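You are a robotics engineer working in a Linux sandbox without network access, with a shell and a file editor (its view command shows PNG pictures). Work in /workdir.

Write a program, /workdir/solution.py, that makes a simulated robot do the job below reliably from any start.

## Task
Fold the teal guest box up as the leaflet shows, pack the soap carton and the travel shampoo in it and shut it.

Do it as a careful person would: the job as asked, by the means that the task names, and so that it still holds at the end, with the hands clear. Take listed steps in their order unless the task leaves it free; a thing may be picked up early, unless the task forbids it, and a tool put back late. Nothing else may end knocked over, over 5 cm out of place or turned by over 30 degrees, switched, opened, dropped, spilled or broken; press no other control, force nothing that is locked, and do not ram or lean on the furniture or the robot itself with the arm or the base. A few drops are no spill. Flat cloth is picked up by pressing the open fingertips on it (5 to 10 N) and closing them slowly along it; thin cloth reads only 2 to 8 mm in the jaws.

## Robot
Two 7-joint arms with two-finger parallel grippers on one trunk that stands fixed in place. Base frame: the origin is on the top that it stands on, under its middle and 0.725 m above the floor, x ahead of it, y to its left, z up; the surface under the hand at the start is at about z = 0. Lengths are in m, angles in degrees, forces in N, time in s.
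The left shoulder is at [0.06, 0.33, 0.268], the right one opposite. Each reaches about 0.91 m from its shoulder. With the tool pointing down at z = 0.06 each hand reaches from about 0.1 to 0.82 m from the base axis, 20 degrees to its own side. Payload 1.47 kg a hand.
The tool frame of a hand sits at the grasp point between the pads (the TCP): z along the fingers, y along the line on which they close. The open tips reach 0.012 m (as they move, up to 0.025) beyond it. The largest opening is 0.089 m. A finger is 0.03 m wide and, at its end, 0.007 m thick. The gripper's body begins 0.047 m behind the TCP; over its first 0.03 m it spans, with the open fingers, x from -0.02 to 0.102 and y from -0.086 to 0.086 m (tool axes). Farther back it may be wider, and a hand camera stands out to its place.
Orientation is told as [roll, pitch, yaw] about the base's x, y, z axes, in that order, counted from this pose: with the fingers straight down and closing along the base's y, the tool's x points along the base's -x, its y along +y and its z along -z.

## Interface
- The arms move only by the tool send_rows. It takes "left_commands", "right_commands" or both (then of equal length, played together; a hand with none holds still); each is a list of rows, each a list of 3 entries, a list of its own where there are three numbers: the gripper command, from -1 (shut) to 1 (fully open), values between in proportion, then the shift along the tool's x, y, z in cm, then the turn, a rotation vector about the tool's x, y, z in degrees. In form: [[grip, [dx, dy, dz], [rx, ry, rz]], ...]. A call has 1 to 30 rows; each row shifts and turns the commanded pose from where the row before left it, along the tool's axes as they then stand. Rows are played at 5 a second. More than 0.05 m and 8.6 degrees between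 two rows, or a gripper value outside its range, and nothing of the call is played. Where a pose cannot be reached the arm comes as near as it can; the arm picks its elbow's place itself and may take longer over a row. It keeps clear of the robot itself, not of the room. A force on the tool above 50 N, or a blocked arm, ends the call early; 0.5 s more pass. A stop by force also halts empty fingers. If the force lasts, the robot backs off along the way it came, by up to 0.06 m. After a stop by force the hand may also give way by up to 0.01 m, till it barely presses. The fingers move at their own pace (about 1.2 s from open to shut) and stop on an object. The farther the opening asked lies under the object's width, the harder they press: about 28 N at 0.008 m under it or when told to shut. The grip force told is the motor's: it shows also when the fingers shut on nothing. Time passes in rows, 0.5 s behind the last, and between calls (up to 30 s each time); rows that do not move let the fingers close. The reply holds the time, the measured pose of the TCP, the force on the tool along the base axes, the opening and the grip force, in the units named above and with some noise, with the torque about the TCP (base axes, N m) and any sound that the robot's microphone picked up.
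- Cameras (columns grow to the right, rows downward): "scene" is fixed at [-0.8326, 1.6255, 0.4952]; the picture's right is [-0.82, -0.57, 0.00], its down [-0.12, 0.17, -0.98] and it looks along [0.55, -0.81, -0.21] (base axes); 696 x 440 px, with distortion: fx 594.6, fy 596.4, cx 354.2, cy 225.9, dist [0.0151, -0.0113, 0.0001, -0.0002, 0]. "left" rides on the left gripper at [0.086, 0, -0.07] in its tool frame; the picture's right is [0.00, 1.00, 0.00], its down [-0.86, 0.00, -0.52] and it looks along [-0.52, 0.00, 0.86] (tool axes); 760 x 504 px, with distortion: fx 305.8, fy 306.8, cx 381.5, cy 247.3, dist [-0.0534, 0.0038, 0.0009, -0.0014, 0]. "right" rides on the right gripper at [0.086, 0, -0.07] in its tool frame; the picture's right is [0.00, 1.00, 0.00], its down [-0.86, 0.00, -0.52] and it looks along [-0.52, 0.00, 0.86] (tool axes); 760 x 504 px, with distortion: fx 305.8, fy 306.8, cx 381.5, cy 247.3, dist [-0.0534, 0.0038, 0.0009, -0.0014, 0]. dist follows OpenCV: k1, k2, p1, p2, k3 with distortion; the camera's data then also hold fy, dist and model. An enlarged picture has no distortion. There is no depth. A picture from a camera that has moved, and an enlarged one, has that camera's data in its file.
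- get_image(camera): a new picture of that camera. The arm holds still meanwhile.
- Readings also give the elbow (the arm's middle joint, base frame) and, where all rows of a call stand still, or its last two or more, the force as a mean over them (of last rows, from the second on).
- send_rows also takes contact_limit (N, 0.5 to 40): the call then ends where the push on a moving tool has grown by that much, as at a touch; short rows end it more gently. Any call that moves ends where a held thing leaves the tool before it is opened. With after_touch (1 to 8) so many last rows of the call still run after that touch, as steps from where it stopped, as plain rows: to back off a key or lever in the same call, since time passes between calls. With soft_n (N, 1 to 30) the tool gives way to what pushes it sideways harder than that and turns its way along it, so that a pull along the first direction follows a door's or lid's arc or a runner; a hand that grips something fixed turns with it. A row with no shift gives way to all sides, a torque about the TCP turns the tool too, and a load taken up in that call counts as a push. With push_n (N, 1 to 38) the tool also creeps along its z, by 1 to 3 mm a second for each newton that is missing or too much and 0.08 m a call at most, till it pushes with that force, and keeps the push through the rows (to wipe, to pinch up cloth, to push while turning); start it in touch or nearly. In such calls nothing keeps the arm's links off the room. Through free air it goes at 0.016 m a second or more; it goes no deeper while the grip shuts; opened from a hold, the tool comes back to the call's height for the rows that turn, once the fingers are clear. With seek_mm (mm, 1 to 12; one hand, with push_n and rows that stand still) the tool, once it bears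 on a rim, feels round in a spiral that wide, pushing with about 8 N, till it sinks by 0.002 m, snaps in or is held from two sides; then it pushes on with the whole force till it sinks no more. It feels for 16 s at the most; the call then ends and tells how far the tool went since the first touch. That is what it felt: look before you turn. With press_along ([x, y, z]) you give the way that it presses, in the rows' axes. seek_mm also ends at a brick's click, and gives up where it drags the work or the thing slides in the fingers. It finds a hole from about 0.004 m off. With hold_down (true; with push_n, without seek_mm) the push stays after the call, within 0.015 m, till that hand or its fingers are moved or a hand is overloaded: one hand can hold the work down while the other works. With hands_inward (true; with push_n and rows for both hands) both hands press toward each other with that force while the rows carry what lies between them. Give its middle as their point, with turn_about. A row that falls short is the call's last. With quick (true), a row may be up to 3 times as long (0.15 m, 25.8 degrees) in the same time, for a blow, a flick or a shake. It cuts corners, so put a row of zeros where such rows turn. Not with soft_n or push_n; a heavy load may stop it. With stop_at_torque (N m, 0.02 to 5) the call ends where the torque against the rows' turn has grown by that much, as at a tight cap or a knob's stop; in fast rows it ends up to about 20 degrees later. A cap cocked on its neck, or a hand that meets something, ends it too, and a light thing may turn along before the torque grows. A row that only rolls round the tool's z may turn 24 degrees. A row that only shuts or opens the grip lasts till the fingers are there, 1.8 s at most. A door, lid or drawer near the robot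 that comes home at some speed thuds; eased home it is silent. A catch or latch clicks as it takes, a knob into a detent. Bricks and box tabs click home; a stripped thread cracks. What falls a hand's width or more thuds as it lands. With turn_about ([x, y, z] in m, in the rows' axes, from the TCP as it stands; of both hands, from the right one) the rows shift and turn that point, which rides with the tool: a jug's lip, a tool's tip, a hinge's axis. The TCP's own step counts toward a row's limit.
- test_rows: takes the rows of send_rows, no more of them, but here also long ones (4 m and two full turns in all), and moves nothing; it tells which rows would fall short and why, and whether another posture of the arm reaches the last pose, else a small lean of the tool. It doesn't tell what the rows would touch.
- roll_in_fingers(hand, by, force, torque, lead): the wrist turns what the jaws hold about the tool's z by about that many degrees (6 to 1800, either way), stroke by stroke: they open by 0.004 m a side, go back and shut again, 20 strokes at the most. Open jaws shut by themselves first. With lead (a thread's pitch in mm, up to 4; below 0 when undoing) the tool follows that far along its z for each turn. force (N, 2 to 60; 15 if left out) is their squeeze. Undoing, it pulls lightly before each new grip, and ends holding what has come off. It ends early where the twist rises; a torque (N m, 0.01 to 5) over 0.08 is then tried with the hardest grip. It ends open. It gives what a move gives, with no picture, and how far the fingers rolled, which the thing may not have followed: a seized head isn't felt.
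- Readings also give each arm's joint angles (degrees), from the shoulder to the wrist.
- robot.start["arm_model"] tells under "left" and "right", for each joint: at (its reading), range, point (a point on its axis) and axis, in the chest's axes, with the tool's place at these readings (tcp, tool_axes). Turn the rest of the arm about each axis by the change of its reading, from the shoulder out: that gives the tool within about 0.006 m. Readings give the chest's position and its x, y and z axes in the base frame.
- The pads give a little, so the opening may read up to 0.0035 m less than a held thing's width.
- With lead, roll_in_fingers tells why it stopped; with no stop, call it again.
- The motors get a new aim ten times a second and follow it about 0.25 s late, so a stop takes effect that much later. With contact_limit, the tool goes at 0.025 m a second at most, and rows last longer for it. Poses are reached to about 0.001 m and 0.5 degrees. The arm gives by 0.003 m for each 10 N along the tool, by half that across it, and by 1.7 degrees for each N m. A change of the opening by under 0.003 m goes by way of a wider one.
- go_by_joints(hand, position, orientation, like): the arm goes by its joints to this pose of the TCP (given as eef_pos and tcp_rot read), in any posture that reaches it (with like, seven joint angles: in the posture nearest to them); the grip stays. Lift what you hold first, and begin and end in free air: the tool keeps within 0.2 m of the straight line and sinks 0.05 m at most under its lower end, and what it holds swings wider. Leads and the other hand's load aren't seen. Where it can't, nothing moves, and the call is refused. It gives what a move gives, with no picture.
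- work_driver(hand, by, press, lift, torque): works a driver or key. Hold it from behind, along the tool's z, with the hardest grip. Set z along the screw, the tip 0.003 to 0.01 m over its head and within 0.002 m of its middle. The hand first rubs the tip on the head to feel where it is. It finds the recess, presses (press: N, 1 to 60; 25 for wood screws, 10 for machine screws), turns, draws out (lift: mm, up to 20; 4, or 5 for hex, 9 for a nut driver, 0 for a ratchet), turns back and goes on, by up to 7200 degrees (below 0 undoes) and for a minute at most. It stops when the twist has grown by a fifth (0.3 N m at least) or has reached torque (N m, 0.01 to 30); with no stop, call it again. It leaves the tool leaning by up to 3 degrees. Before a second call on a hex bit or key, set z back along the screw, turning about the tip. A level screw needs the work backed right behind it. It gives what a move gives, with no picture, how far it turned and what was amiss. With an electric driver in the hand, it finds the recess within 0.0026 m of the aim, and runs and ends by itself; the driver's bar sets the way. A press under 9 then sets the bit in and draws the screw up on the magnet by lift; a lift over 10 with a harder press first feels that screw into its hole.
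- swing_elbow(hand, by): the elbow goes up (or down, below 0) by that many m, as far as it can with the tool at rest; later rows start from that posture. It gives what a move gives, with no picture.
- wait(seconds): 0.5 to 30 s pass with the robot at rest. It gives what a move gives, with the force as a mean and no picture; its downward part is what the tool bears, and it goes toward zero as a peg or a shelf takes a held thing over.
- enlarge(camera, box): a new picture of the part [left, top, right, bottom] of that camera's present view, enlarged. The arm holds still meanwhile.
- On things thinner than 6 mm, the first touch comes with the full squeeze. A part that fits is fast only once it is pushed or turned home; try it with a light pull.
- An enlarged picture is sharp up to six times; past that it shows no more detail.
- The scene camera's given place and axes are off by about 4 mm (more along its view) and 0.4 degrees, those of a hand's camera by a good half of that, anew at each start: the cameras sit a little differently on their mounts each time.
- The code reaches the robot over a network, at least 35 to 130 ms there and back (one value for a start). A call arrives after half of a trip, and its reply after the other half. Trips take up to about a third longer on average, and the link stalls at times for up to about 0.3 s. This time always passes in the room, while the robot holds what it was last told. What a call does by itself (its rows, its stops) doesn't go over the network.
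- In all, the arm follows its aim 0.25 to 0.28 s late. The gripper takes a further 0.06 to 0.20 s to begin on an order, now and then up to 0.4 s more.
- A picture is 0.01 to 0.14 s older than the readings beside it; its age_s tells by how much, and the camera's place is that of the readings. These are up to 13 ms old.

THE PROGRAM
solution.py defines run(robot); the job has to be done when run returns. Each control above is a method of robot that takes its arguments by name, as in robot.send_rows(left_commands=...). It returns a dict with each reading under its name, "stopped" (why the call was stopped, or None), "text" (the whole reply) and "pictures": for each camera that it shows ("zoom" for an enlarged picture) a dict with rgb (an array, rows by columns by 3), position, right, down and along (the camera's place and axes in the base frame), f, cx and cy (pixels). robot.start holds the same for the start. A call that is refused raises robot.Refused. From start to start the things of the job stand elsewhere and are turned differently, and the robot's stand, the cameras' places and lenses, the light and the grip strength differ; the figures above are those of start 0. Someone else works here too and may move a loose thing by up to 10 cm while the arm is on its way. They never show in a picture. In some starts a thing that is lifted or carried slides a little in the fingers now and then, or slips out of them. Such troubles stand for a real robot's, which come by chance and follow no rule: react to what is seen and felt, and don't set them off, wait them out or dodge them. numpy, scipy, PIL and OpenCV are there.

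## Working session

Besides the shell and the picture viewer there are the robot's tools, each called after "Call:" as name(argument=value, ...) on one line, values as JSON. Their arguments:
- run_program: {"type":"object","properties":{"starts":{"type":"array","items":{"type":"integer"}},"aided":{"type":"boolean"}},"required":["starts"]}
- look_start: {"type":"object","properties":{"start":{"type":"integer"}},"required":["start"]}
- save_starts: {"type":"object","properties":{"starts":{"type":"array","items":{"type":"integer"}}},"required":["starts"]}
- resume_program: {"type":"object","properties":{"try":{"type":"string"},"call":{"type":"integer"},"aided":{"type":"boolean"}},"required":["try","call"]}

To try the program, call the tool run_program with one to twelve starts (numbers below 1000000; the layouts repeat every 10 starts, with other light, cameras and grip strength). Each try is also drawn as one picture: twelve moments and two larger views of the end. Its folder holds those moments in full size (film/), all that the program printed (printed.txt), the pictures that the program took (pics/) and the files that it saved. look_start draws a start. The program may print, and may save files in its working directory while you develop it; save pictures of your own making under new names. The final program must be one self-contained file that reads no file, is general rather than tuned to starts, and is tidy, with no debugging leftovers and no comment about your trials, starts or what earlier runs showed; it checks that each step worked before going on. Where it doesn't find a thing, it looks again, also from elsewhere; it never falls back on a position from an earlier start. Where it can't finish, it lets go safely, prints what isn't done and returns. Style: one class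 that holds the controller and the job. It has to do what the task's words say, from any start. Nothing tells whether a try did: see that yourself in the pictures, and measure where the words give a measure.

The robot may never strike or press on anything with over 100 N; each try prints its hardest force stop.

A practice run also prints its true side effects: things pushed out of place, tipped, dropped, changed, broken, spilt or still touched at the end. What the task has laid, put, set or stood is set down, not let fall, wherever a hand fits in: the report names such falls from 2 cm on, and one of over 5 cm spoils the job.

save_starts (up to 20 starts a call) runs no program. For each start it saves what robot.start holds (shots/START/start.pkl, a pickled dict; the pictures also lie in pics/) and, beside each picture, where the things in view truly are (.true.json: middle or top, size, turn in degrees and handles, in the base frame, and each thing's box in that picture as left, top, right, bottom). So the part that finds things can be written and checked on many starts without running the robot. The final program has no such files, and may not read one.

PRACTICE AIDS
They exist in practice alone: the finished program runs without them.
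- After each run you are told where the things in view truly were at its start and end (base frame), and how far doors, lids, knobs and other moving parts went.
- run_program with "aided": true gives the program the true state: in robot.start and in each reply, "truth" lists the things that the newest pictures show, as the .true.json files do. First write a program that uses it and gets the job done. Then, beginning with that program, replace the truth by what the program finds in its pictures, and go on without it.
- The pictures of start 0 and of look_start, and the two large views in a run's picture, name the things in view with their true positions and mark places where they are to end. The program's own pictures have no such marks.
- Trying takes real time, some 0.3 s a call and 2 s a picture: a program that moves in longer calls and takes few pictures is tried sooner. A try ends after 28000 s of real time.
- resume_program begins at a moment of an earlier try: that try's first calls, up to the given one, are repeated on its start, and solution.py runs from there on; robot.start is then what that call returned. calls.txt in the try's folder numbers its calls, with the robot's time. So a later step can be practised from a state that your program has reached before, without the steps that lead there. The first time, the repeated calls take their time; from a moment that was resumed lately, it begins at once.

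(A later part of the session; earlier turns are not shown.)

```bash
cd /workdir; cat dev/src/00_head.py dev/src/10_arms.py
```

```text
"""Folds the teal guest box from its flat blank, packs soap and shampoo, and shuts it.

World lengths are in metres. Places on the box are in millimetres in the box's own frame:
u to its right, v towards the lid, z up, from the middle of its floor.
"""
from collections import namedtuple

import cv2
import numpy as np
from scipy.optimize import least_squares
from scipy.spatial.transform import Rotation

HANDS = ("left", "right")
SIDE = {"left": 1, "right": -1}
OTHER = {"left": "right", "right": "left"}
X, Y, Z = np.eye(3)
OPEN = 0.089
FINGER = 0.03               # a finger's width
ROW_TIME = 0.2
FRONT_LIMIT = 0.37          # the blank stays behind this x: the leaflet or the table's edge is there
DRAG_FOLLOWS = 0.68         # the share of a dragging stroke that the blank follows
PRELOAD = 0.0025
FLAT_WORK, FRONT_WORK, BOX_WORK = 0.19, 0.26, 0.29      # x of the box's middle at three stages of the job
# Card springs back: how far each kind of flap is creased, and the angles between which it has to rest then.
CREASES = {"front": (160, 81, 100), "front ear": (168, 80, 100), "back ear": (161, 83, 100),
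           "inner": (176, 70, 105), "wing": (166, 84, 105)}
AJAR = 57                   # the lid leans this far from upright while its tuck flap is bent in
ITEMS = {"soap": (0.082, 0.052, 0.024), "shampoo": (0.103, 0.042, 0.022)}
ELBOW_ROOM = 0.425          # the elbows stay this near the middle: a wall may stand beside an arm
MOST_SWING = 44             # the arm does not keep its elbow swung farther than this
POLE = (np.array([0.0, 0.0, 0.1]), np.array([-0.1, 0.0, 0.7]))

# A hand's state: the point midway between the fingertips, the tool's axes, and the opening.
Pose = namedtuple("Pose", "tip axes gap")


# A panel of the flat blank: what it hangs on, a point of that crease, the way out from it, its outline.
Panel = namedtuple("Panel", "parent crease out outline")
CARD = 1.9
HALF_U, HALF_V, WALL, EAR = 90.6, 58.3, 58.3, 54.5


def draw_blank():
    def both_sides(half):
        return half + [(-u, v) for u, v in half[::-1]]

    notch = [(10.5 * np.cos(a), -117 + 10.5 * np.sin(a)) for a in (1.3, 0.8, 0.4, 0.0)]
    corner = [(58 + 20 * np.cos(a), 264 + 20 * np.sin(a)) for a in np.linspace(0, np.pi / 2, 5)]
    blank = {
        "floor": Panel(None, (0, 0), (0, 1), both_sides([(90.6, -58.3), (90.6, 58.3)])),
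        "front": Panel("floor", (0, -58.3), (0, -1), both_sides(notch + [(88.5, -117), (88.5, -58.3)])),
        "back": Panel("floor", (0, 58.3), (0, 1), both_sides([(88.5, 58.3), (88.5, 116.3)])),
        "lid": Panel("back", (0, 116.3), (0, 1), both_sides([(82.5, 116.3), (82.5, 231)])),
        "tuck": Panel("lid", (0, 231), (0, 1), both_sides([(78, 231)] + corner)),
    }
    ear = [(88.5, 60.5), (138, 61), (143, 65), (143, 98.5), (118, 112.5), (88.5, 114.5)]
    wing = [(82.5, 119.5), (92, 121), (101, 126), (110, 134), (122, 151), (132, 168), (132, 209), (82.5, 227)]
    for side in (1, -1):
        for name, parent, crease, outline in (
                ("front ear", "front", (88.5, -82), [(u, -v) for u, v in ear]),
                ("back ear", "back", (88.5, 82), ear),
                ("outer", "floor", (90.6, 0), [(90.6, -59.5), (148.9, -59.5), (148.9, 59.5), (90.6, 59.5)]),
                ("rim", ("outer", side), (148.9, 0), [(148.9, -59.5), (153.6, -56), (153.6, 56), (148.9, 59.5)]),
                ("inner", ("rim", side), (153.6, 0), [(153.6, -56), (210.5, -53), (210.5, 53), (153.6, 56)]),
                ("wing", "lid", (82.5, 185), wing)):
            blank[name, side] = Panel(parent, (side * crease[0], crease[1]), (side, 0),
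                                      [(side * u, v) for u, v in outline][::side])
    return {name: Panel(p.parent, np.r_[p.crease, CARD / 2], np.r_[p.out, 0.0],
                        np.c_[p.outline, np.full(len(p.outline), CARD / 2)]) for name, p in blank.items()}


BLANK = draw_blank()


class Failed(Exception):
    """A step did not work and may be tried again."""


class GiveUp(Exception):
    """A step did not work, even when tried again."""


def turn(axis, degrees):
    axis = np.asarray(axis, float)
    return Rotation.from_rotvec(axis / np.linalg.norm(axis) * np.radians(degrees)).as_matrix()


def unit(vector):
    return np.asarray(vector, float) / np.linalg.norm(vector)


def heading(vector):
    return np.degrees(np.arctan2(vector[1], vector[0]))


def wrap(degrees):
    return (degrees + 180.0) % 360.0 - 180.0


def cosd(degrees):
    return np.cos(np.radians(degrees))


def sind(degrees):
    return np.sin(np.radians(degrees))


def tool(camera, fingers=-Z):
    """Tool axes with the fingers pointing along `fingers` and the camera on the side `camera`."""
    z = unit(fingers)
    x = unit(camera - z * np.dot(camera, z))
    return np.column_stack([x, np.cross(z, x), z])


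def finger_length(gap):
    """How far the fingertips reach beyond the TCP; they swing forward as they shut."""
    return np.sqrt(0.0546 ** 2 - (gap / 2 - 0.0089) ** 2) - 0.0293


def tcp_of(pose):
    return pose.tip - pose.axes[:, 2] * finger_length(pose.gap)


def lifted(pose, height):
    return pose._replace(tip=pose.tip + Z * height)


def stand_off(normal):
    """How far (mm) the axis of shut fingers is from a card that they touch; `normal` is in the tool's x, y."""
    x, y = np.abs(normal)
    return CARD / 2 + max(15 * x + 4 * y, 6 * x + 12.5 * y)


def kind(name):
    return name if isinstance(name, str) else name[0]


def springs_back_to(degrees):
    return 0.6 * (degrees - 12)


class Job:
    def __init__(self, robot):
        self.robot = robot
        self.reply = robot.start
        self.arm_model = robot.start["arm_model"]
        self.chest = np.array(robot.start["chest position"])
        self.aim = {hand: self.measured(hand) for hand in HANDS}
        self.room = {hand: max(ELBOW_ROOM, SIDE[hand] * self.aim[hand].tip[1]) for hand in HANDS}
        self.work_y = 0.025 * np.sign(self.room["left"] - self.room["right"])
        for hand in HANDS:
            self.room[hand] += max(0.0, self.crowding(hand, self.joints(hand))[0])
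        self.centre, self.axes = None, None
        self.folds = dict.fromkeys(BLANK, 0.0)
        self.items = {}
        self.dbg_init()  #dbg

    # ------------------------------------------------------------------ readings

    def measured(self, hand, gap=None):
        gap = self.width(hand) if gap is None else gap
        axes = Rotation.from_euler("xyz", self.reply[hand + "_tcp_rot"], degrees=True).as_matrix() @ tool(-X)
        return Pose(np.array(self.reply[hand + "_eef_pos"]) + axes[:, 2] * finger_length(gap), axes, gap)

    def width(self, hand):
        return float(np.clip(self.reply[hand + "_gripper_width"], 0.0, OPEN))

    def force(self, hand):
        return np.array(self.reply[hand + "_ft_force"])

    def joints(self, hand):
        return np.array(self.reply[hand + "_joint angles"], float)

    def resync(self, hand):
        """After a touch the commanded pose is known only roughly, till the next move by joints."""
        self.aim[hand] = self.measured(hand, self.aim[hand].gap)

    # ------------------------------------------------------------------ the arms' postures

    def shoulder(self, hand):
        return self.chest + self.arm_model[hand]["point"][0]

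    def chain(self, hand, joints):
        """TCP, tool axes, and a point and the direction of each joint's axis."""
        model = self.arm_model[hand]
        own_axes = np.array(model["axis"]) / np.linalg.norm(model["axis"], axis=1)[:, None]
        steps = Rotation.from_rotvec(own_axes * np.radians(joints - np.array(model["at"]))[:, None]).as_matrix()
        frame, origin, points, axes = np.eye(3), self.chest, [], []
        for point, axis, step in zip(np.array(model["point"]), own_axes, steps):
            points.append(origin + frame @ point)
            axes.append(frame @ axis)
            origin, frame = origin + frame @ (point - step @ point), frame @ step
        return origin + frame @ model["tcp"], frame @ np.array(model["tool_axes"]).T, np.array(points), np.array(axes)

    def crowding(self, hand, joints):
        """By how much (m) the arm reaches towards a wall, the camera pole or a joint's end."""
        tcp, _, points, axes = self.chain(hand, joints)
        room = max(self.room[hand], SIDE[hand] * tcp[1])
        across = abs(axes[3][1])
        elbow = SIDE[hand] * points[3][1] + 0.1 * across + 0.05 * np.sqrt(1.0 - min(across, 1.0) ** 2)
        upper_arm = SIDE[hand] * (0.25 * points[1][1] + 0.75 * points[2][1]) + 0.05
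        limbs = np.array([points[2], points[3], (points[3] + points[4]) / 2, points[4]]) - POLE[0]
        along = unit(POLE[1] - POLE[0])
        from_pole = np.linalg.norm(limbs - np.outer(limbs @ along, along), axis=1)
        low, high = np.array(self.arm_model[hand]["range"]).T
        ends = (np.maximum(low - joints, joints - high) + 4.0) * 0.002
        behind = -0.1 - 0.8 * max(points[3][2] - 0.35, 0.0) - points[3][0]
        line = unit(points[5] - points[1])
        sideways = unit(np.cross(Z, line)) @ unit(np.cross(np.cross(line, points[3] - points[1]), line))
        swung = 0.3 * (abs(sideways) - sind(MOST_SWING))
        folded = 0.205 - np.linalg.norm((points[6] - points[0])[:2])
        return np.r_[elbow - room, upper_arm - room, behind, swung, [0.11, 0.14, 0.09, 0.09] - from_pole, folded, ends]

    def solve(self, hand, joints, pose, steps, free=slice(None)):
        """The posture at `pose` that takes the least motion of the `free` joints."""
        joints = joints.copy()
        for _ in range(steps):
            tcp, frame, points, axes = self.chain(hand, joints)
            error = np.r_[tcp_of(pose) - tcp, Rotation.from_matrix(pose.axes @ frame.T).as_rotvec()]
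            jacobian = np.vstack([np.cross(axes, tcp - points).T, axes.T])[:, free]
            step = np.degrees(jacobian.T @ np.linalg.solve(jacobian @ jacobian.T + 1e-5 * np.eye(6), error))
            joints[free] += step * min(1.0, 25 / np.abs(step).max(initial=1e-9))
        return joints

    def worst_crowding(self, hand, joints, poses):
        """The most that the arm is crowded as rows lead it through the poses."""
        worst = -1.0
        for pose in poses:
            joints = self.solve(hand, joints, pose, 2)
            worst = max(worst, self.crowding(hand, joints).max())
        missed = np.linalg.norm(self.chain(hand, joints)[0] - tcp_of(poses[-1]))
        return worst if missed < 0.003 else worst + 1.0

    def wrist_angle(self, hand, pose):
        """The camera's bearing from the arm's own plane; the wrist cannot turn through 180 degrees."""
        upright = Rotation.align_vectors([-Z], [pose.axes[:, 2]])[0].as_matrix() @ pose.axes
        return wrap(heading(upright[:, 0]) - heading(pose.tip - self.shoulder(hand)))

    def best_posture(self, hand, poses):
        """The crowding, and an elbow-up posture at the first pose swung as far as all the poses need."""
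        bearing = -SIDE[hand] * heading(poses[0].tip - self.shoulder(hand))
        seed = np.array([bearing, -10.0, 0.0, 140.0, 0.0, 50.0, SIDE[hand] * self.wrist_angle(hand, poses[0])])
        others, found = [0, 1, 3, 4, 5, 6], []
        upright = self.solve(hand, seed, poses[0], 10, others)
        for swings in ((0, 15, 28, 38, 46, 53, 60, 67), (-15, -30, -45)):
            joints = upright
            for swing in swings:
                joints = self.solve(hand, np.r_[joints[:2], swing, joints[3:]], poses[0], 6, others)
                joints[6] = wrap(joints[6])
                found.append((self.worst_crowding(hand, joints, poses), joints))
                if found[-1][0] < -0.005:
                    return found[-1]
        return min(found, key=lambda option: option[0])

    # ------------------------------------------------------------------ moving

    def play(self, paths, **options):
        """Plays {hand: [Pose, ...]}, a row for each pose. Returns why it stopped, or None."""
        count = max(len(path) for path in paths.values())
        paths = {hand: list(path) + [path[-1]] * (count - len(path)) for hand, path in paths.items()}
        for first in range(0, count, 30):
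            commands = {}
            for hand, path in paths.items():
                rows = commands[hand + "_commands"] = []
                for pose in path[first:first + 30]:
                    last = self.aim[hand]
                    shift = 100 * last.axes.T @ (tcp_of(pose) - tcp_of(last))
                    twist = Rotation.from_matrix(last.axes.T @ pose.axes).as_rotvec(degrees=True)
                    rows.append([float(np.clip(2 * pose.gap / OPEN - 1, -1, 1)), shift.tolist(), twist.tolist()])
                    self.aim[hand] = pose
            self.reply = self.robot.send_rows(**commands, **options)
            self.dbg_row(paths, options)  #dbg
            if self.reply["stopped"] or "push_n" in options:
                for hand in paths:
                    self.resync(hand)
            if self.reply["stopped"]:
                return self.reply["stopped"]
        return None

    @staticmethod
    def line(start, goals, speed=0.2, spin=40.0):
        """Rows along straight lines from `start` through the poses `goals`."""
        path = []
        for goal in goals:
            twist = Rotation.from_matrix(start.axes.T @ goal.axes).as_rotvec()
            angle = np.linalg.norm(twist)
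            length = np.linalg.norm(goal.tip - start.tip)
            swing = length + 0.025 * angle + abs(finger_length(goal.gap) - finger_length(start.gap))
            time = max(length / speed, swing / 0.24, np.degrees(angle) / spin, abs(goal.gap - start.gap) / 0.07)
            count = max(1, int(np.ceil(time / ROW_TIME - 1e-6)))
            for share in np.arange(1, count + 1) / count:
                path.append(Pose(start.tip + (goal.tip - start.tip) * share,
                                 start.axes @ Rotation.from_rotvec(twist * share).as_matrix(),
                                 start.gap + (goal.gap - start.gap) * share))
            start = goal
        return path

    def move(self, hand, *goals, speed=0.2, spin=40.0, **options):
        return self.play({hand: self.line(self.aim[hand], goals, speed, spin)}, **options)

    def shifted(self, hand, by):
        return self.aim[hand]._replace(tip=self.aim[hand].tip + by)

    def set_gap(self, hand, gap):
        """Opens or shuts the fingers with their tips staying at their height."""
        goal = self.aim[hand]._replace(gap=gap)
        return self.play({hand: self.line(self.aim[hand], [goal]) + [goal] * 2})

    def rise(self, hand, height):
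        """Lifts the fingertips straight up to at least `height`."""
        if self.aim[hand].tip[2] < height - 0.002:
            self.move(hand, self.shifted(hand, Z * (height - self.aim[hand].tip[2])))
        self.true_up(hand)

    def true_up(self, hand):
        """In free air: takes out what touches and rows that fell short have left of an error."""
        aim, now = self.aim[hand], self.measured(hand, self.aim[hand].gap)
        twist = Rotation.from_matrix(aim.axes.T @ now.axes).magnitude()
        if np.linalg.norm(aim.tip - now.tip) + 0.05 * twist > 0.0018:
            self.by_joints(hand, aim, self.joints(hand))

    def level_path(self, hand, goal):
        """Rows to `goal` that pass round the arm's own base and turn the wrist the way it can go."""
        start, shoulder = self.aim[hand], self.shoulder(hand)
        wrist = [self.wrist_angle(hand, pose) for pose in (start, goal)]
        bearing = [heading(pose.tip - shoulder) for pose in (start, goal)]
        reach = [np.linalg.norm((pose.tip - shoulder)[:2]) for pose in (start, goal)]
        yaw = wrist[1] - wrist[0] + bearing[1] - bearing[0]
        lean = Rotation.from_matrix(start.axes.T @ turn(Z, -yaw) @ goal.axes).as_rotvec()
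        stages = []
        for share in np.linspace(0, 1, 2 + int(max(abs(yaw), 3 * abs(bearing[1] - bearing[0])) / 40))[1:]:
            tip = start.tip + (goal.tip - start.tip) * share
            outward = (tip - shoulder) * [1, 1, 0]
            tip = tip + unit(outward) * max(0.0, min(0.26, *reach) - np.linalg.norm(outward))
            axes = turn(Z, yaw * share) @ start.axes @ Rotation.from_rotvec(lean * share).as_matrix()
            stages.append(Pose(tip, axes, goal.gap))
        return self.line(start._replace(gap=goal.gap), stages)

    def by_joints(self, hand, pose, posture):
        """Goes to the pose in the posture nearest to `posture`. False if the arm finds no way."""
        orientation = Rotation.from_matrix(pose.axes @ tool(-X).T).as_euler("xyz", degrees=True)
        try:
            self.reply = self.robot.go_by_joints(hand=hand, position=tcp_of(pose).tolist(),
                                                 orientation=orientation.tolist(), like=posture.tolist())
        except self.robot.Refused:
            self.log('   <refused', hand, pose.tip)  #dbg
            return False
        self.aim[hand] = pose
        self.dbg_row({hand: [pose]}, {"joints": posture.round()})  #dbg
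        return True

    def joint_route(self, hand, across, posture):
        """Stations on the rows `across`, with postures, between which the arm neither sags nor swings out."""
        routes, now = [], self.joints(hand)
        allowed = max(0.0, *(self.crowding(hand, joints).max() for joints in (now, posture)))
        for count in (1, 2, 3, 4):
            stations = [across[max(len(across) * (k + 1) // count - 1, 0)] for k in range(count)]
            postures = [self.best_posture(hand, [station])[1] for station in stations[:-1]] + [posture]
            passed = [first + share * (second - first) for first, second in zip([now] + postures, postures)
                      for share in (0.25, 0.5, 0.75, 1.0)]
            lowest = min(self.chain(hand, joints)[0][2] for joints in passed)
            sag = min(tcp_of(self.aim[hand])[2], tcp_of(across[-1])[2]) - lowest
            trouble = max(sag - 0.008, max(self.crowding(hand, joints).max() for joints in passed) - allowed - 0.006)
            routes.append((max(trouble, 0.0) + 0.002 * count, list(zip(stations, postures))))
            if trouble < 0:
                break
        return min(routes, key=lambda route: route[0])[1]

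    def travel(self, hand, goal, height, then=()):
        """Up to `height`, across, and down to `goal`, in a posture that also suits the poses `then`."""
        self.rise(hand, height)
        above = goal._replace(tip=np.r_[goal.tip[:2], max(height, goal.tip[2])])
        across = self.level_path(hand, above)
        down = self.line(above, [goal]) if above.tip[2] > goal.tip[2] else []
        last = then[-1] if then else goal
        ahead = down + self.line(goal, [*then, last._replace(tip=np.r_[last.tip[:2], max(height, last.tip[2])])])
        if self.worst_crowding(hand, self.joints(hand), across + ahead) < 0.002:
            stopped = self.play({hand: across + down})
        else:
            if abs(self.aim[hand].gap - goal.gap) > 0.001:
                self.play({hand: self.line(self.aim[hand], [self.aim[hand]._replace(gap=goal.gap)])})
            posture = self.best_posture(hand, [above] + ahead)[1]
            arrived = [self.by_joints(hand, *station) for station in self.joint_route(hand, across, posture)][-1]
            if not arrived:
                detour = Pose(np.array([0.29, SIDE[hand] * 0.3, max(0.2, height)]), tool(X), goal.gap)
                self.by_joints(hand, detour, self.best_posture(hand, [detour])[1])
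                if not self.by_joints(hand, above, posture):
                    raise Failed(f"the {hand} arm finds no way")
            stopped = self.reply["stopped"] or (self.play({hand: down}) if down else None)
        if stopped or np.linalg.norm(self.measured(hand, goal.gap).tip - goal.tip) > 0.006:
            self.resync(hand)
            raise Failed(f"the {hand} arm did not get where it was sent")

    def park(self, hand):
        side = SIDE[hand]
        self.travel(hand, Pose(np.array([0.29, side * 0.25, 0.12]), tool(side * Y), self.aim[hand].gap), 0.1)

    def touch_down(self, hand, floor=-0.003, speed=0.015):
        """Lowers the hand gently till it touches, but no lower than `floor`. True at a touch."""
        last = self.aim[hand]
        stopped = self.move(hand, self.shifted(hand, Z * (floor - last.tip[2])), speed=speed, contact_limit=3)
        self.aim[hand] = last._replace(tip=np.r_[last.tip[:2], self.aim[hand].tip[2]])
        return bool(stopped)

    def press_against(self, hand, direction, most, force=6.0):
        """Steps along the table till an edge pushes back with `force`. False if none does within `most`."""
        gone, table = 0.0, self.measured(hand).tip[2]
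        while gone < most:
            bearing, risen = max(self.force(hand)[2], 0.0), self.measured(hand).tip[2] - table
            missing = force + np.dot(self.force(hand), direction) + 0.5 * bearing
            if missing < 0 and risen < 0.0006:
                return True
            step = np.clip(missing * 0.0004, 0.0006 * (missing > 0), 0.0025)
            sink = min(risen, 0.001) if risen >= 0.0006 else -0.0003 * max(bearing - 3.5, 0.0)
            self.play({hand: [self.shifted(hand, direction * step - Z * sink)] * 3})
            gone += max(step, 0.001)
        return missing < 2

    def hold_down(self, hand, point, axes, force=18, height=0.09):
        """Pins the card to the table with shut fingers; the push stays till the hand is moved."""
        self.travel(hand, Pose(point + Z * 0.008, axes, 0.0), height)
        self.touch_down(hand)
        for _ in range(3):
            if not self.play({hand: [self.aim[hand]] * 5}, push_n=force, hold_down=True):
                break

    def ease(self, hand, points):
        """How far (m) points lie inside the part of the table where an upright hand works easily."""
        points = np.asarray(points)[..., :2]
        own, other = (np.linalg.norm(points - self.shoulder(h)[:2], axis=-1) for h in (hand, OTHER[hand]))
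        nearest = 0.25 if self.room[hand] < 0.55 else 0.22
        return np.minimum.reduce([own - nearest, other - 0.22, np.linalg.norm(points, axis=-1) - 0.14,
                                  points[..., 0] - 0.11, 0.33 - points[..., 0]])

    def make_room(self, hand, *points):
        """Parks the other hand if it is near the way of this one to the points."""
        side, other = SIDE[hand], self.aim[OTHER[hand]].tip
        if other[0] > 0.1 and min(side * (point[1] - other[1]) for point in points) < 0.17:
            self.park(OTHER[hand])
```

```bash
cd /workdir; cat dev/src/20_card.py dev/src/30_look.py dev/src/40_flat.py
```

```text
    # ------------------------------------------------------------------ the box's shape

    def at(self, u, v, z=0.0):
        return self.centre + self.axes @ np.array([u, v, z]) / 1000

    def set_frame(self, centre, yaw):
        self.centre, self.axes = np.array([centre[0], centre[1], 0.0]), turn(Z, yaw)

    def placements(self, folds):
        """For each panel, the turn and the shift that take it from the flat blank to its folded place."""
        placed = {None: (np.eye(3), np.zeros(3))}
        for name, panel in BLANK.items():
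            frame, origin = placed[panel.parent]
            step = turn(np.cross(panel.out, Z), folds[name])
            placed[name] = frame @ step, origin + frame @ (panel.crease - step @ panel.crease)
        return placed

    def corners(self):
        """All corners of all panels, in metres from the box's middle along its own axes."""
        placed = self.placements(self.folds)
        return np.vstack([panel.outline @ placed[name][0].T + placed[name][1] for name, panel in BLANK.items()]) / 1000

    def swung(self, pose, name, degrees):
        """A pose carried along by a panel as it folds on by `degrees`."""
        frame, origin = self.placements(self.folds)[BLANK[name].parent]
        pivot = self.at(*(frame @ BLANK[name].crease + origin))
        step = turn(self.axes @ frame @ np.cross(BLANK[name].out, Z), degrees)
        return Pose(pivot + step @ (pose.tip - pivot), step @ pose.axes, pose.gap)

    def on_panel(self, name, point, axes=np.eye(3), folds=None):
        """A pose given on the flat blank, where its panel takes it; `folds` overrides some angles."""
        frame, origin = self.placements({**self.folds, **(folds or {})})[name]
        return Pose(self.at(*(frame @ point + origin)), self.axes @ frame @ axes, 0.0)

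    def lies_flat(self, name):
        return name is None or (self.folds[name] < 5 and self.lies_flat(BLANK[name].parent))

    def on_flat_card(self, points):
        """Whether each point lies well inside the big panels that are flat on the table."""
        u, v, _ = (1000 * (points - self.centre) @ self.axes).T
        nearest = -90 if self.lies_flat("front") else -35
        inside = (abs(u) < 65) & (v > nearest) & (v < 255)
        for side in (1, -1):
            if self.lies_flat(("inner", side)):
                inside |= (side * u > 0) & (side * u < 185) & (abs(v) < 35)
        return inside

    def flat_spots(self):
        spots = np.array([self.at(u, v, CARD) for u in range(-180, 181, 20) for v in range(-85, 251, 15)])
        return spots[self.on_flat_card(spots)]

    # ------------------------------------------------------------------ looking

    def check_box(self, hand):
        """Looks at the box just before touching it, and gives the step up if it has been moved."""
        before = [self.at(u, v) for u in (-150, 150) for v in (-100, 100)]
        self.look(hand)
        after = [self.at(u, v) for u in (-150, 150) for v in (-100, 100)]
        if np.linalg.norm(np.subtract(after, before), axis=1).max() > 0.015:
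            raise Failed("the box is not where it was")

    def check_item(self, hand, name):
        centre, yaw = self.items[name]
        self.look(hand)
        turned = wrap(2 * (self.items[name][1] - yaw)) / 2
        self.items[name] = self.items[name][0], yaw + turned
        if np.linalg.norm(self.items[name][0] - centre) > 0.025 or abs(turned) > 15:
            raise Failed(f"the {name} is not where it was")

    def overview(self, hand):
        pose = Pose(np.array([0.29, self.centre[1] + SIDE[hand] * 0.06, 0.26]), tool(X), OPEN)
        self.make_room(hand, pose.tip)
        self.travel(hand, pose, 0.26)
        self.look(hand)

    def survey(self):
        for place, camera in (((0.3, 0.16, 0.24), lambda side: X), ((0.29, 0.14, 0.21), lambda side: side * Y)):
            for hand in sorted(HANDS, key=lambda hand: SIDE[hand] * self.aim[hand].tip[1]):
                pose = Pose(np.array(place) * [1, SIDE[hand], 1], tool(camera(SIDE[hand])), OPEN)
                self.travel(hand, pose, self.aim[hand].tip[2])
            for hand in HANDS:
                self.look(hand)
        for hand in HANDS:
            if self.room[hand] > 0.6:
                self.travel(hand, Pose(np.array([0.29, SIDE[hand] * 0.48, 0.26]), tool(X), OPEN), 0.26)
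                self.look(hand)

    # ------------------------------------------------------------------ creasing the flat blank

    def drag(self, shift):
        """One stroke with open fingertips pressed on the blank, which follows them only part of the way."""
        spots, plans = self.flat_spots(), []
        for share in (1.0, 0.7, 0.4):
            stroke = share * unit(shift) * min(np.linalg.norm(shift) / DRAG_FOLLOWS, 0.17)
            for hand in HANDS:
                axes = tool(SIDE[hand] * Y + X)
                stays_on = np.all([self.on_flat_card(spots + slip * stroke + across * axes[:, 1])
                                   for slip in (0, 1 - DRAG_FOLLOWS) for across in (-0.04, 0.04)], axis=0)
                ease = np.minimum(self.ease(hand, spots), self.ease(hand, spots + stroke))
                off_middle = np.linalg.norm(spots - self.at(0, 50), axis=1)
                merit = np.minimum(ease, 0.01) + 0.02 * share - 0.03 * off_middle + stays_on
                plans.append((merit.max(), hand, Pose(spots[merit.argmax()] + Z * 0.01, axes, OPEN), stroke))
        _, hand, start, stroke = max(plans, key=lambda plan: plan[0])
        self.make_room(hand, start.tip, start.tip + stroke)
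        self.travel(hand, lifted(start, 0.09), 0.08, then=[start, start._replace(tip=start.tip + stroke)])
        self.check_box(hand)
        self.move(hand, start)
        self.touch_down(hand)
        self.move(hand, self.shifted(hand, -Z * 0.005), self.shifted(hand, stroke - Z * 0.005), speed=0.025)
        self.centre = self.centre + DRAG_FOLLOWS * stroke
        self.rise(hand, 0.14)
        self.look(hand)

    def crease(self, name):
        """A point under the crease of a flap that lies on the table, the way out, and the flap's length."""
        panel = BLANK[name]
        out = self.axes @ panel.out
        beside_notch = (-20 if out[1] > 0 else 20) * (name == "front")
        return (self.at(panel.crease[0] + beside_notch, panel.crease[1]), out,
                np.max((panel.outline - panel.crease) @ panel.out) / 1000)

    def levering_spots(self, name):
        """The hand that levers a flap up, where it starts, and the spots in line where the other may hold."""
        crease, out, length = self.crease(name)
        hand = "left" if out[1] > 0 else "right"
        return hand, crease + out * (length + FINGER / 2 + 0.006), crease - np.outer([0.15, 0.11, 0.07], out)

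    def first_handle(self):
        """The flap that is easiest to raise as a handle, and the shift of the blank that this needs, if any."""
        steps = np.arange(-0.4, 0.401, 0.01)
        shifts = np.array([(x, y, 0.0) for x in steps for y in steps])
        lengths, plans = np.linalg.norm(shifts, axis=1), []
        front = self.centre[0] + (self.corners() @ self.axes.T)[:, 0].max()
        for name in ("front", ("back ear", 1), ("back ear", -1)):
            if name == "front" and abs(wrap(heading(self.axes[:, 0]) - 90)) > 75:
                continue
            hand, start, held = self.levering_spots(name)
            ease = np.minimum.reduce([self.ease(hand, start + shifts), self.ease(hand, self.crease(name)[0] + shifts),
                                      self.ease(OTHER[hand], held[-1] + shifts),
                                      max(FRONT_LIMIT, front) - front - shifts[:, 0] + 0.01])
            merit = np.minimum(ease, 0.02) - 0.06 * lengths + 0.02 * (name == "front")
            near_enough = ease[lengths.argmin()] > min(ease[merit.argmax()] - 0.015, -0.003)
            plans.append((merit.max(), name, None if near_enough else shifts[merit.argmax()]))
        return max(plans, key=lambda plan: plan[0])[1:]

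    def holding_spot(self, name):
        hand, _, held = self.levering_spots(name)
        held = held[self.on_flat_card(held)]
        return held[np.minimum(self.ease(OTHER[hand], held), 0.0).argmax()]

    def pusher_poses(self, name, places):
        """The pushing hand with its fingertips' inner edge at each (reach from the crease, height)."""
        crease, out, _ = self.crease(name)
        hand, start, _ = self.levering_spots(name)
        along = np.cross(Z, out)
        away = along * np.sign(np.dot(along, start - self.shoulder(hand)))
        upright = turn(np.cross(Z, away), np.clip(-400 * self.ease(hand, start), 0, 12)) @ tool(out)
        holder, poses = np.dot(crease - self.holding_spot(name), out), []
        for reach, height in places:
            most = 28 if reach >= 0 else min(28, max(0, heading([-reach, height]) - 4))
            axes = turn(along, np.clip((0.13 - holder - reach - FINGER / 2) / 0.0017, 0, most)) @ upright
            poses.append(Pose(crease + out * reach + Z * height + axes[:, 0] * FINGER / 2, axes, 0.0))
        return poses

    def pushing_path(self, name, angle):
        """Where the pusher starts, and its way under a lifted flap and over with it to `angle`."""
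        length = self.crease(name)[2]
        radius, half = length - 0.02, CARD / 2000
        angles = np.linspace(90, angle, 2 + int((angle - 90) / 10))
        poses = self.pusher_poses(name, [(length + 0.006, 0.006), (length * cosd(35), 0.012),
                                         (length * cosd(62), length * sind(62) - 0.009)]
                                  + [(radius * cosd(a) + half * sind(a), radius * sind(a) + half * (1 - cosd(a)))
                                     for a in angles])
        if name == "front":
            aside = SIDE[self.levering_spots(name)[0]] * 0.098 * self.axes[:, 0]
            poses[4:] = [pose._replace(tip=pose.tip + aside) for pose in poses[4:]]
        return poses[0], poses[1:]

    def lever(self, hand, name):
        """Presses the fingertips against a flat flap's cut edge and swings it up by friction."""
        _, out, length = self.crease(name)
        self.touch_down(hand, floor=-0.002)
        if self.press_against(hand, -out, 0.022):
            radius = length - PRELOAD
            arc = self.pusher_poses(name, [(radius * cosd(a), radius * sind(a)) for a in np.r_[0:20:1.5, 20:65:3]])
            offset = self.aim[hand].tip - arc[0].tip
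            self.play({hand: [pose._replace(tip=pose.tip + offset) for pose in arc[1:]]})
            self.move(hand, *self.pusher_poses(name, [(length * 0.8, length), (length + 0.01, length * 0.7)]), speed=0.1)
        self.rise(hand, 0.03)

    def fold_flap(self, name, angle):
        """Shut fingers lift a flap off the table, get under it and push it over; the other hand holds the blank."""
        hand, start, _ = self.levering_spots(name)
        holder, length = OTHER[hand], self.crease(name)[2]
        outside, over = self.pushing_path(name, angle)
        self.make_room(hand, start)
        self.travel(hand, lifted(outside, 0.07), 0.07, then=[outside, *over])
        self.check_box(hand)
        outside, over = self.pushing_path(name, angle)
        if np.linalg.norm(self.aim[holder].tip - self.holding_spot(name)) > 0.01:
            self.hold_down(holder, self.holding_spot(name), tool(SIDE[holder] * Y))
        self.move(hand, outside)
        if self.folds[name] < 12:
            self.lever(hand, name)
            self.move(hand, outside, speed=0.1)
        if not self.move(hand, *over, over[-1], over[-1], speed=0.05):
            self.peek('pushed', holder)  #dbg
            self.move(hand, *over[-2:1:-1], speed=0.08)
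        self.move(hand, *self.pusher_poses(name, [(length * 0.8, length * 0.8)]), lifted(outside, 0.07), speed=0.12)
        self.true_up(hand)
        self.folds[name] = springs_back_to(angle)
        self.look(hand)

    def crease_till_it_stays(self, name, fold):
        """Creases a flap with `fold(name, angle)`, a little farther each time, till it rests high enough."""
        angle, least, most = CREASES[kind(name)]

        def once():
            nonlocal angle
            fold(name, angle)
            if least - 20 < self.folds[name] < least:
                angle = min(angle + (least + 4 - self.folds[name]) / 0.6, 178)

        self.repeat(once, lambda: self.folds[name] >= least, f"the {kind(name)} flap does not stay up", tries=5)

    def pinch(self, hand, pose, then=(), gap=0.05):
        """Comes down along the fingers over a standing flap and shuts on it."""
        above = Pose(pose.tip - pose.axes[:, 2] * 0.06, pose.axes, gap)
        self.travel(hand, above, max(0.08, above.tip[2]), then=[pose, *then])
        self.check_box(hand)
        self.move(hand, pose._replace(gap=gap), speed=0.1)
        self.grip_card(hand)

    def grip_card(self, hand):
        self.set_gap(hand, 0.0)
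        if self.width(hand) < 0.0008:
            raise Failed("the fingers missed the card")
        if self.force(hand)[2] > 3:
            self.move(hand, self.shifted(hand, min(self.force(hand)[2] * 0.0003, 0.005) * Z))

    def let_go(self, hand, gap=0.035, flap=None):
        """Opens and draws back. An upright `flap` is first led back towards its resting angle."""
        if flap:
            self.move(hand, self.swung(self.aim[hand], flap, self.resting_lean(flap)), spin=25)
        self.set_gap(hand, gap)
        self.move(hand, self.shifted(hand, -self.aim[hand].axes[:, 2] * 0.06), speed=0.12)

    def resting_lean(self, name):
        return np.clip(self.folds[name] - 90, -25, 0)

    def carried_poses(self, grasp, centre, yaw):
        """The hand's poses that slide the blank to a new place, keeping it behind the table's front."""
        corners, swing = self.corners(), wrap(yaw - heading(self.axes[:, 0]))
        tip, axes = self.axes.T @ (grasp.tip - self.centre), self.axes.T @ grasp.axes
        options = []
        for by in (swing, swing - 360 * np.sign(swing)):
            end = centre + turn(Z, yaw) @ tip
            poses = []
            for share in np.linspace(0, 1, 3 + int(abs(by) / 10))[1:]:
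                frame = turn(Z, yaw - by * (1 - share))
                middle = (1 - share) * self.at(0, 70) + share * (centre + turn(Z, yaw) @ Y * 0.07)
                place = middle + frame @ (tip - Y * 0.07)
                place[0] -= max(0.0, place[0] + ((corners - tip) @ frame.T)[:, 0].max() - FRONT_LIMIT) * (share < 1)
                poses.append(Pose(place + Z * 0.001, frame @ axes, 0.0))
            options.append(poses[:-1] + [poses[-1]._replace(tip=end + Z * 0.001)])
        return options

    def handle_grasps(self, name):
        if name == "front":
            places, along = [self.at(u, -HALF_V, 29) for u in (-55, 0, 55)], self.axes[:, 0]
        else:
            places, along = [self.at(name[1] * 88.5, 85, 25)], self.axes[:, 1]
        return [(hand, Pose(place, tool(camera), 0.0)) for hand in HANDS for place in places for camera in (along, -along)]

    def carry(self, name, x):
        """Takes a raised flap in the fingers and slides the blank by it to `x`, the lid towards the robot."""
        centre, plans = np.array([x, self.work_y, 0.0]), []
        for hand in HANDS:
            self.rise(hand, 0.08)
        for hand, grasp in self.handle_grasps(name):
            for poses in self.carried_poses(grasp, centre, 90):
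                poses = [self.swung(grasp, name, self.resting_lean(name)), grasp] + poses
                merit = self.ease(hand, [pose.tip for pose in poses]).min()
                if merit > -0.05 and len(poses) < 26:
                    merit = min(merit, -self.best_posture(hand, poses)[0])
                else:
                    merit -= 1
                plans.append((min(merit, 0.01) - 0.0003 * len(poses), hand, poses))
        merit, hand, poses = max(plans, key=lambda plan: plan[0])
        self.log('   <carry', hand, merit, len(poses))  #dbg
        self.make_room(hand, *[pose.tip for pose in poses])
        self.pinch(hand, poses[0], poses[1:], gap=0.06)
        raised = self.aim[hand].tip[2] - poses[0].tip[2]
        self.move(hand, *[lifted(pose, raised) for pose in poses[1:]], lifted(poses[-1], raised - 0.001), speed=0.08, spin=25)
        self.set_frame(centre, 90)
        self.let_go(hand, 0.05, name)
        self.look(hand)

    def stands_at(self, x, within=0.012):
        return (np.linalg.norm(self.centre[:2] - [x, self.work_y]) < within
                and abs(wrap(heading(self.axes[:, 0]) - 90)) < 300 * within)

    def raise_a_handle(self):
        """One step towards a creased front wall: drag the blank, raise a flap, or turn the blank by one."""
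        for ear in (("back ear", 1), ("back ear", -1)):
            if self.folds[ear] > 40 and self.folds["front"] < 12 and not self.stands_at(FLAT_WORK, 0.025):
                return self.carry(ear, FLAT_WORK)
        name, shift = self.first_handle()
        if shift is not None and not self.stands_at(FLAT_WORK, 0.025):
            return self.drag(shift)
        if self.stands_at(FLAT_WORK, 0.025):
            name = "front"
        self.crease_till_it_stays(name, self.fold_flap)

    def crease_front_wall(self):
        self.repeat(self.raise_a_handle, lambda: self.folds["front"] >= CREASES["front"][1],
                    "the front wall could not be raised", tries=12)

    def bring_to(self, x):
        self.repeat(lambda: self.carry("front", x), lambda: self.stands_at(x), "the blank could not be slid into place")

    def front_grasp(self, side):
        return Pose(self.at(side * 60, -HALF_V, 29), tool(side * self.axes[:, 0]), 0.0)

    def sweep_front_ear(self, name, angle):
        """One hand holds the front wall upright while the other creases its ear right round against it."""
        side, poses = name[1], []
        hand, holder = HANDS[side < 0], HANDS[side > 0]
        upright, lean = self.front_grasp(-side), self.resting_lean("front")
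        self.make_room(holder, upright.tip)
        self.pinch(holder, self.swung(upright, "front", lean), [upright])
        self.move(holder, self.swung(self.aim[holder], "front", -lean), spin=25)
        for reached in np.linspace(min(self.folds[name], 70) - 15, angle, 16):
            along, normal = np.array([cosd(reached), sind(reached)]), np.array([sind(reached), -cosd(reached)])
            u, v = np.array([88.5, -HALF_V]) + 27 * along + stand_off(normal) * normal
            poses.append(Pose(self.at(side * u, v, 20), tool(side * self.axes[:, 0]), 0.0))
        self.travel(hand, poses[0], 0.08, then=poses)
        self.move(hand, *poses[1:], speed=0.06)
        self.peek('swept', hand)  #dbg
        back = [pose for pose in poses[-2::-1] if np.dot(pose.tip - self.at(side * 112, 0), side * self.axes[:, 0]) < 0]
        self.move(hand, *back, Pose(self.at(side * 128, -38, 20), poses[0].axes, 0.0), speed=0.06)
        self.rise(hand, 0.08)
        self.folds[name] = springs_back_to(angle)
        if self.folds["front ear", -side] > 60:
            self.move(holder, self.shifted(holder, X * (BOX_WORK - self.centre[0])), speed=0.06)
            self.centre[0] = BOX_WORK
        self.let_go(holder, 0.04, "front")
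        self.look(holder)

    def crease_front_ears(self):
        self.bring_to(FRONT_WORK)
        for side in (1, -1):
            self.crease_till_it_stays(("front ear", side), self.sweep_front_ear)

    def crease_side_flaps(self):
        for side in (1, -1):
            for flap in ("back ear", "inner"):
                self.bring_to(BOX_WORK)
                self.crease_till_it_stays((flap, side), self.fold_flap)
        for hand in HANDS:
            self.rise(hand, 0.08)
```

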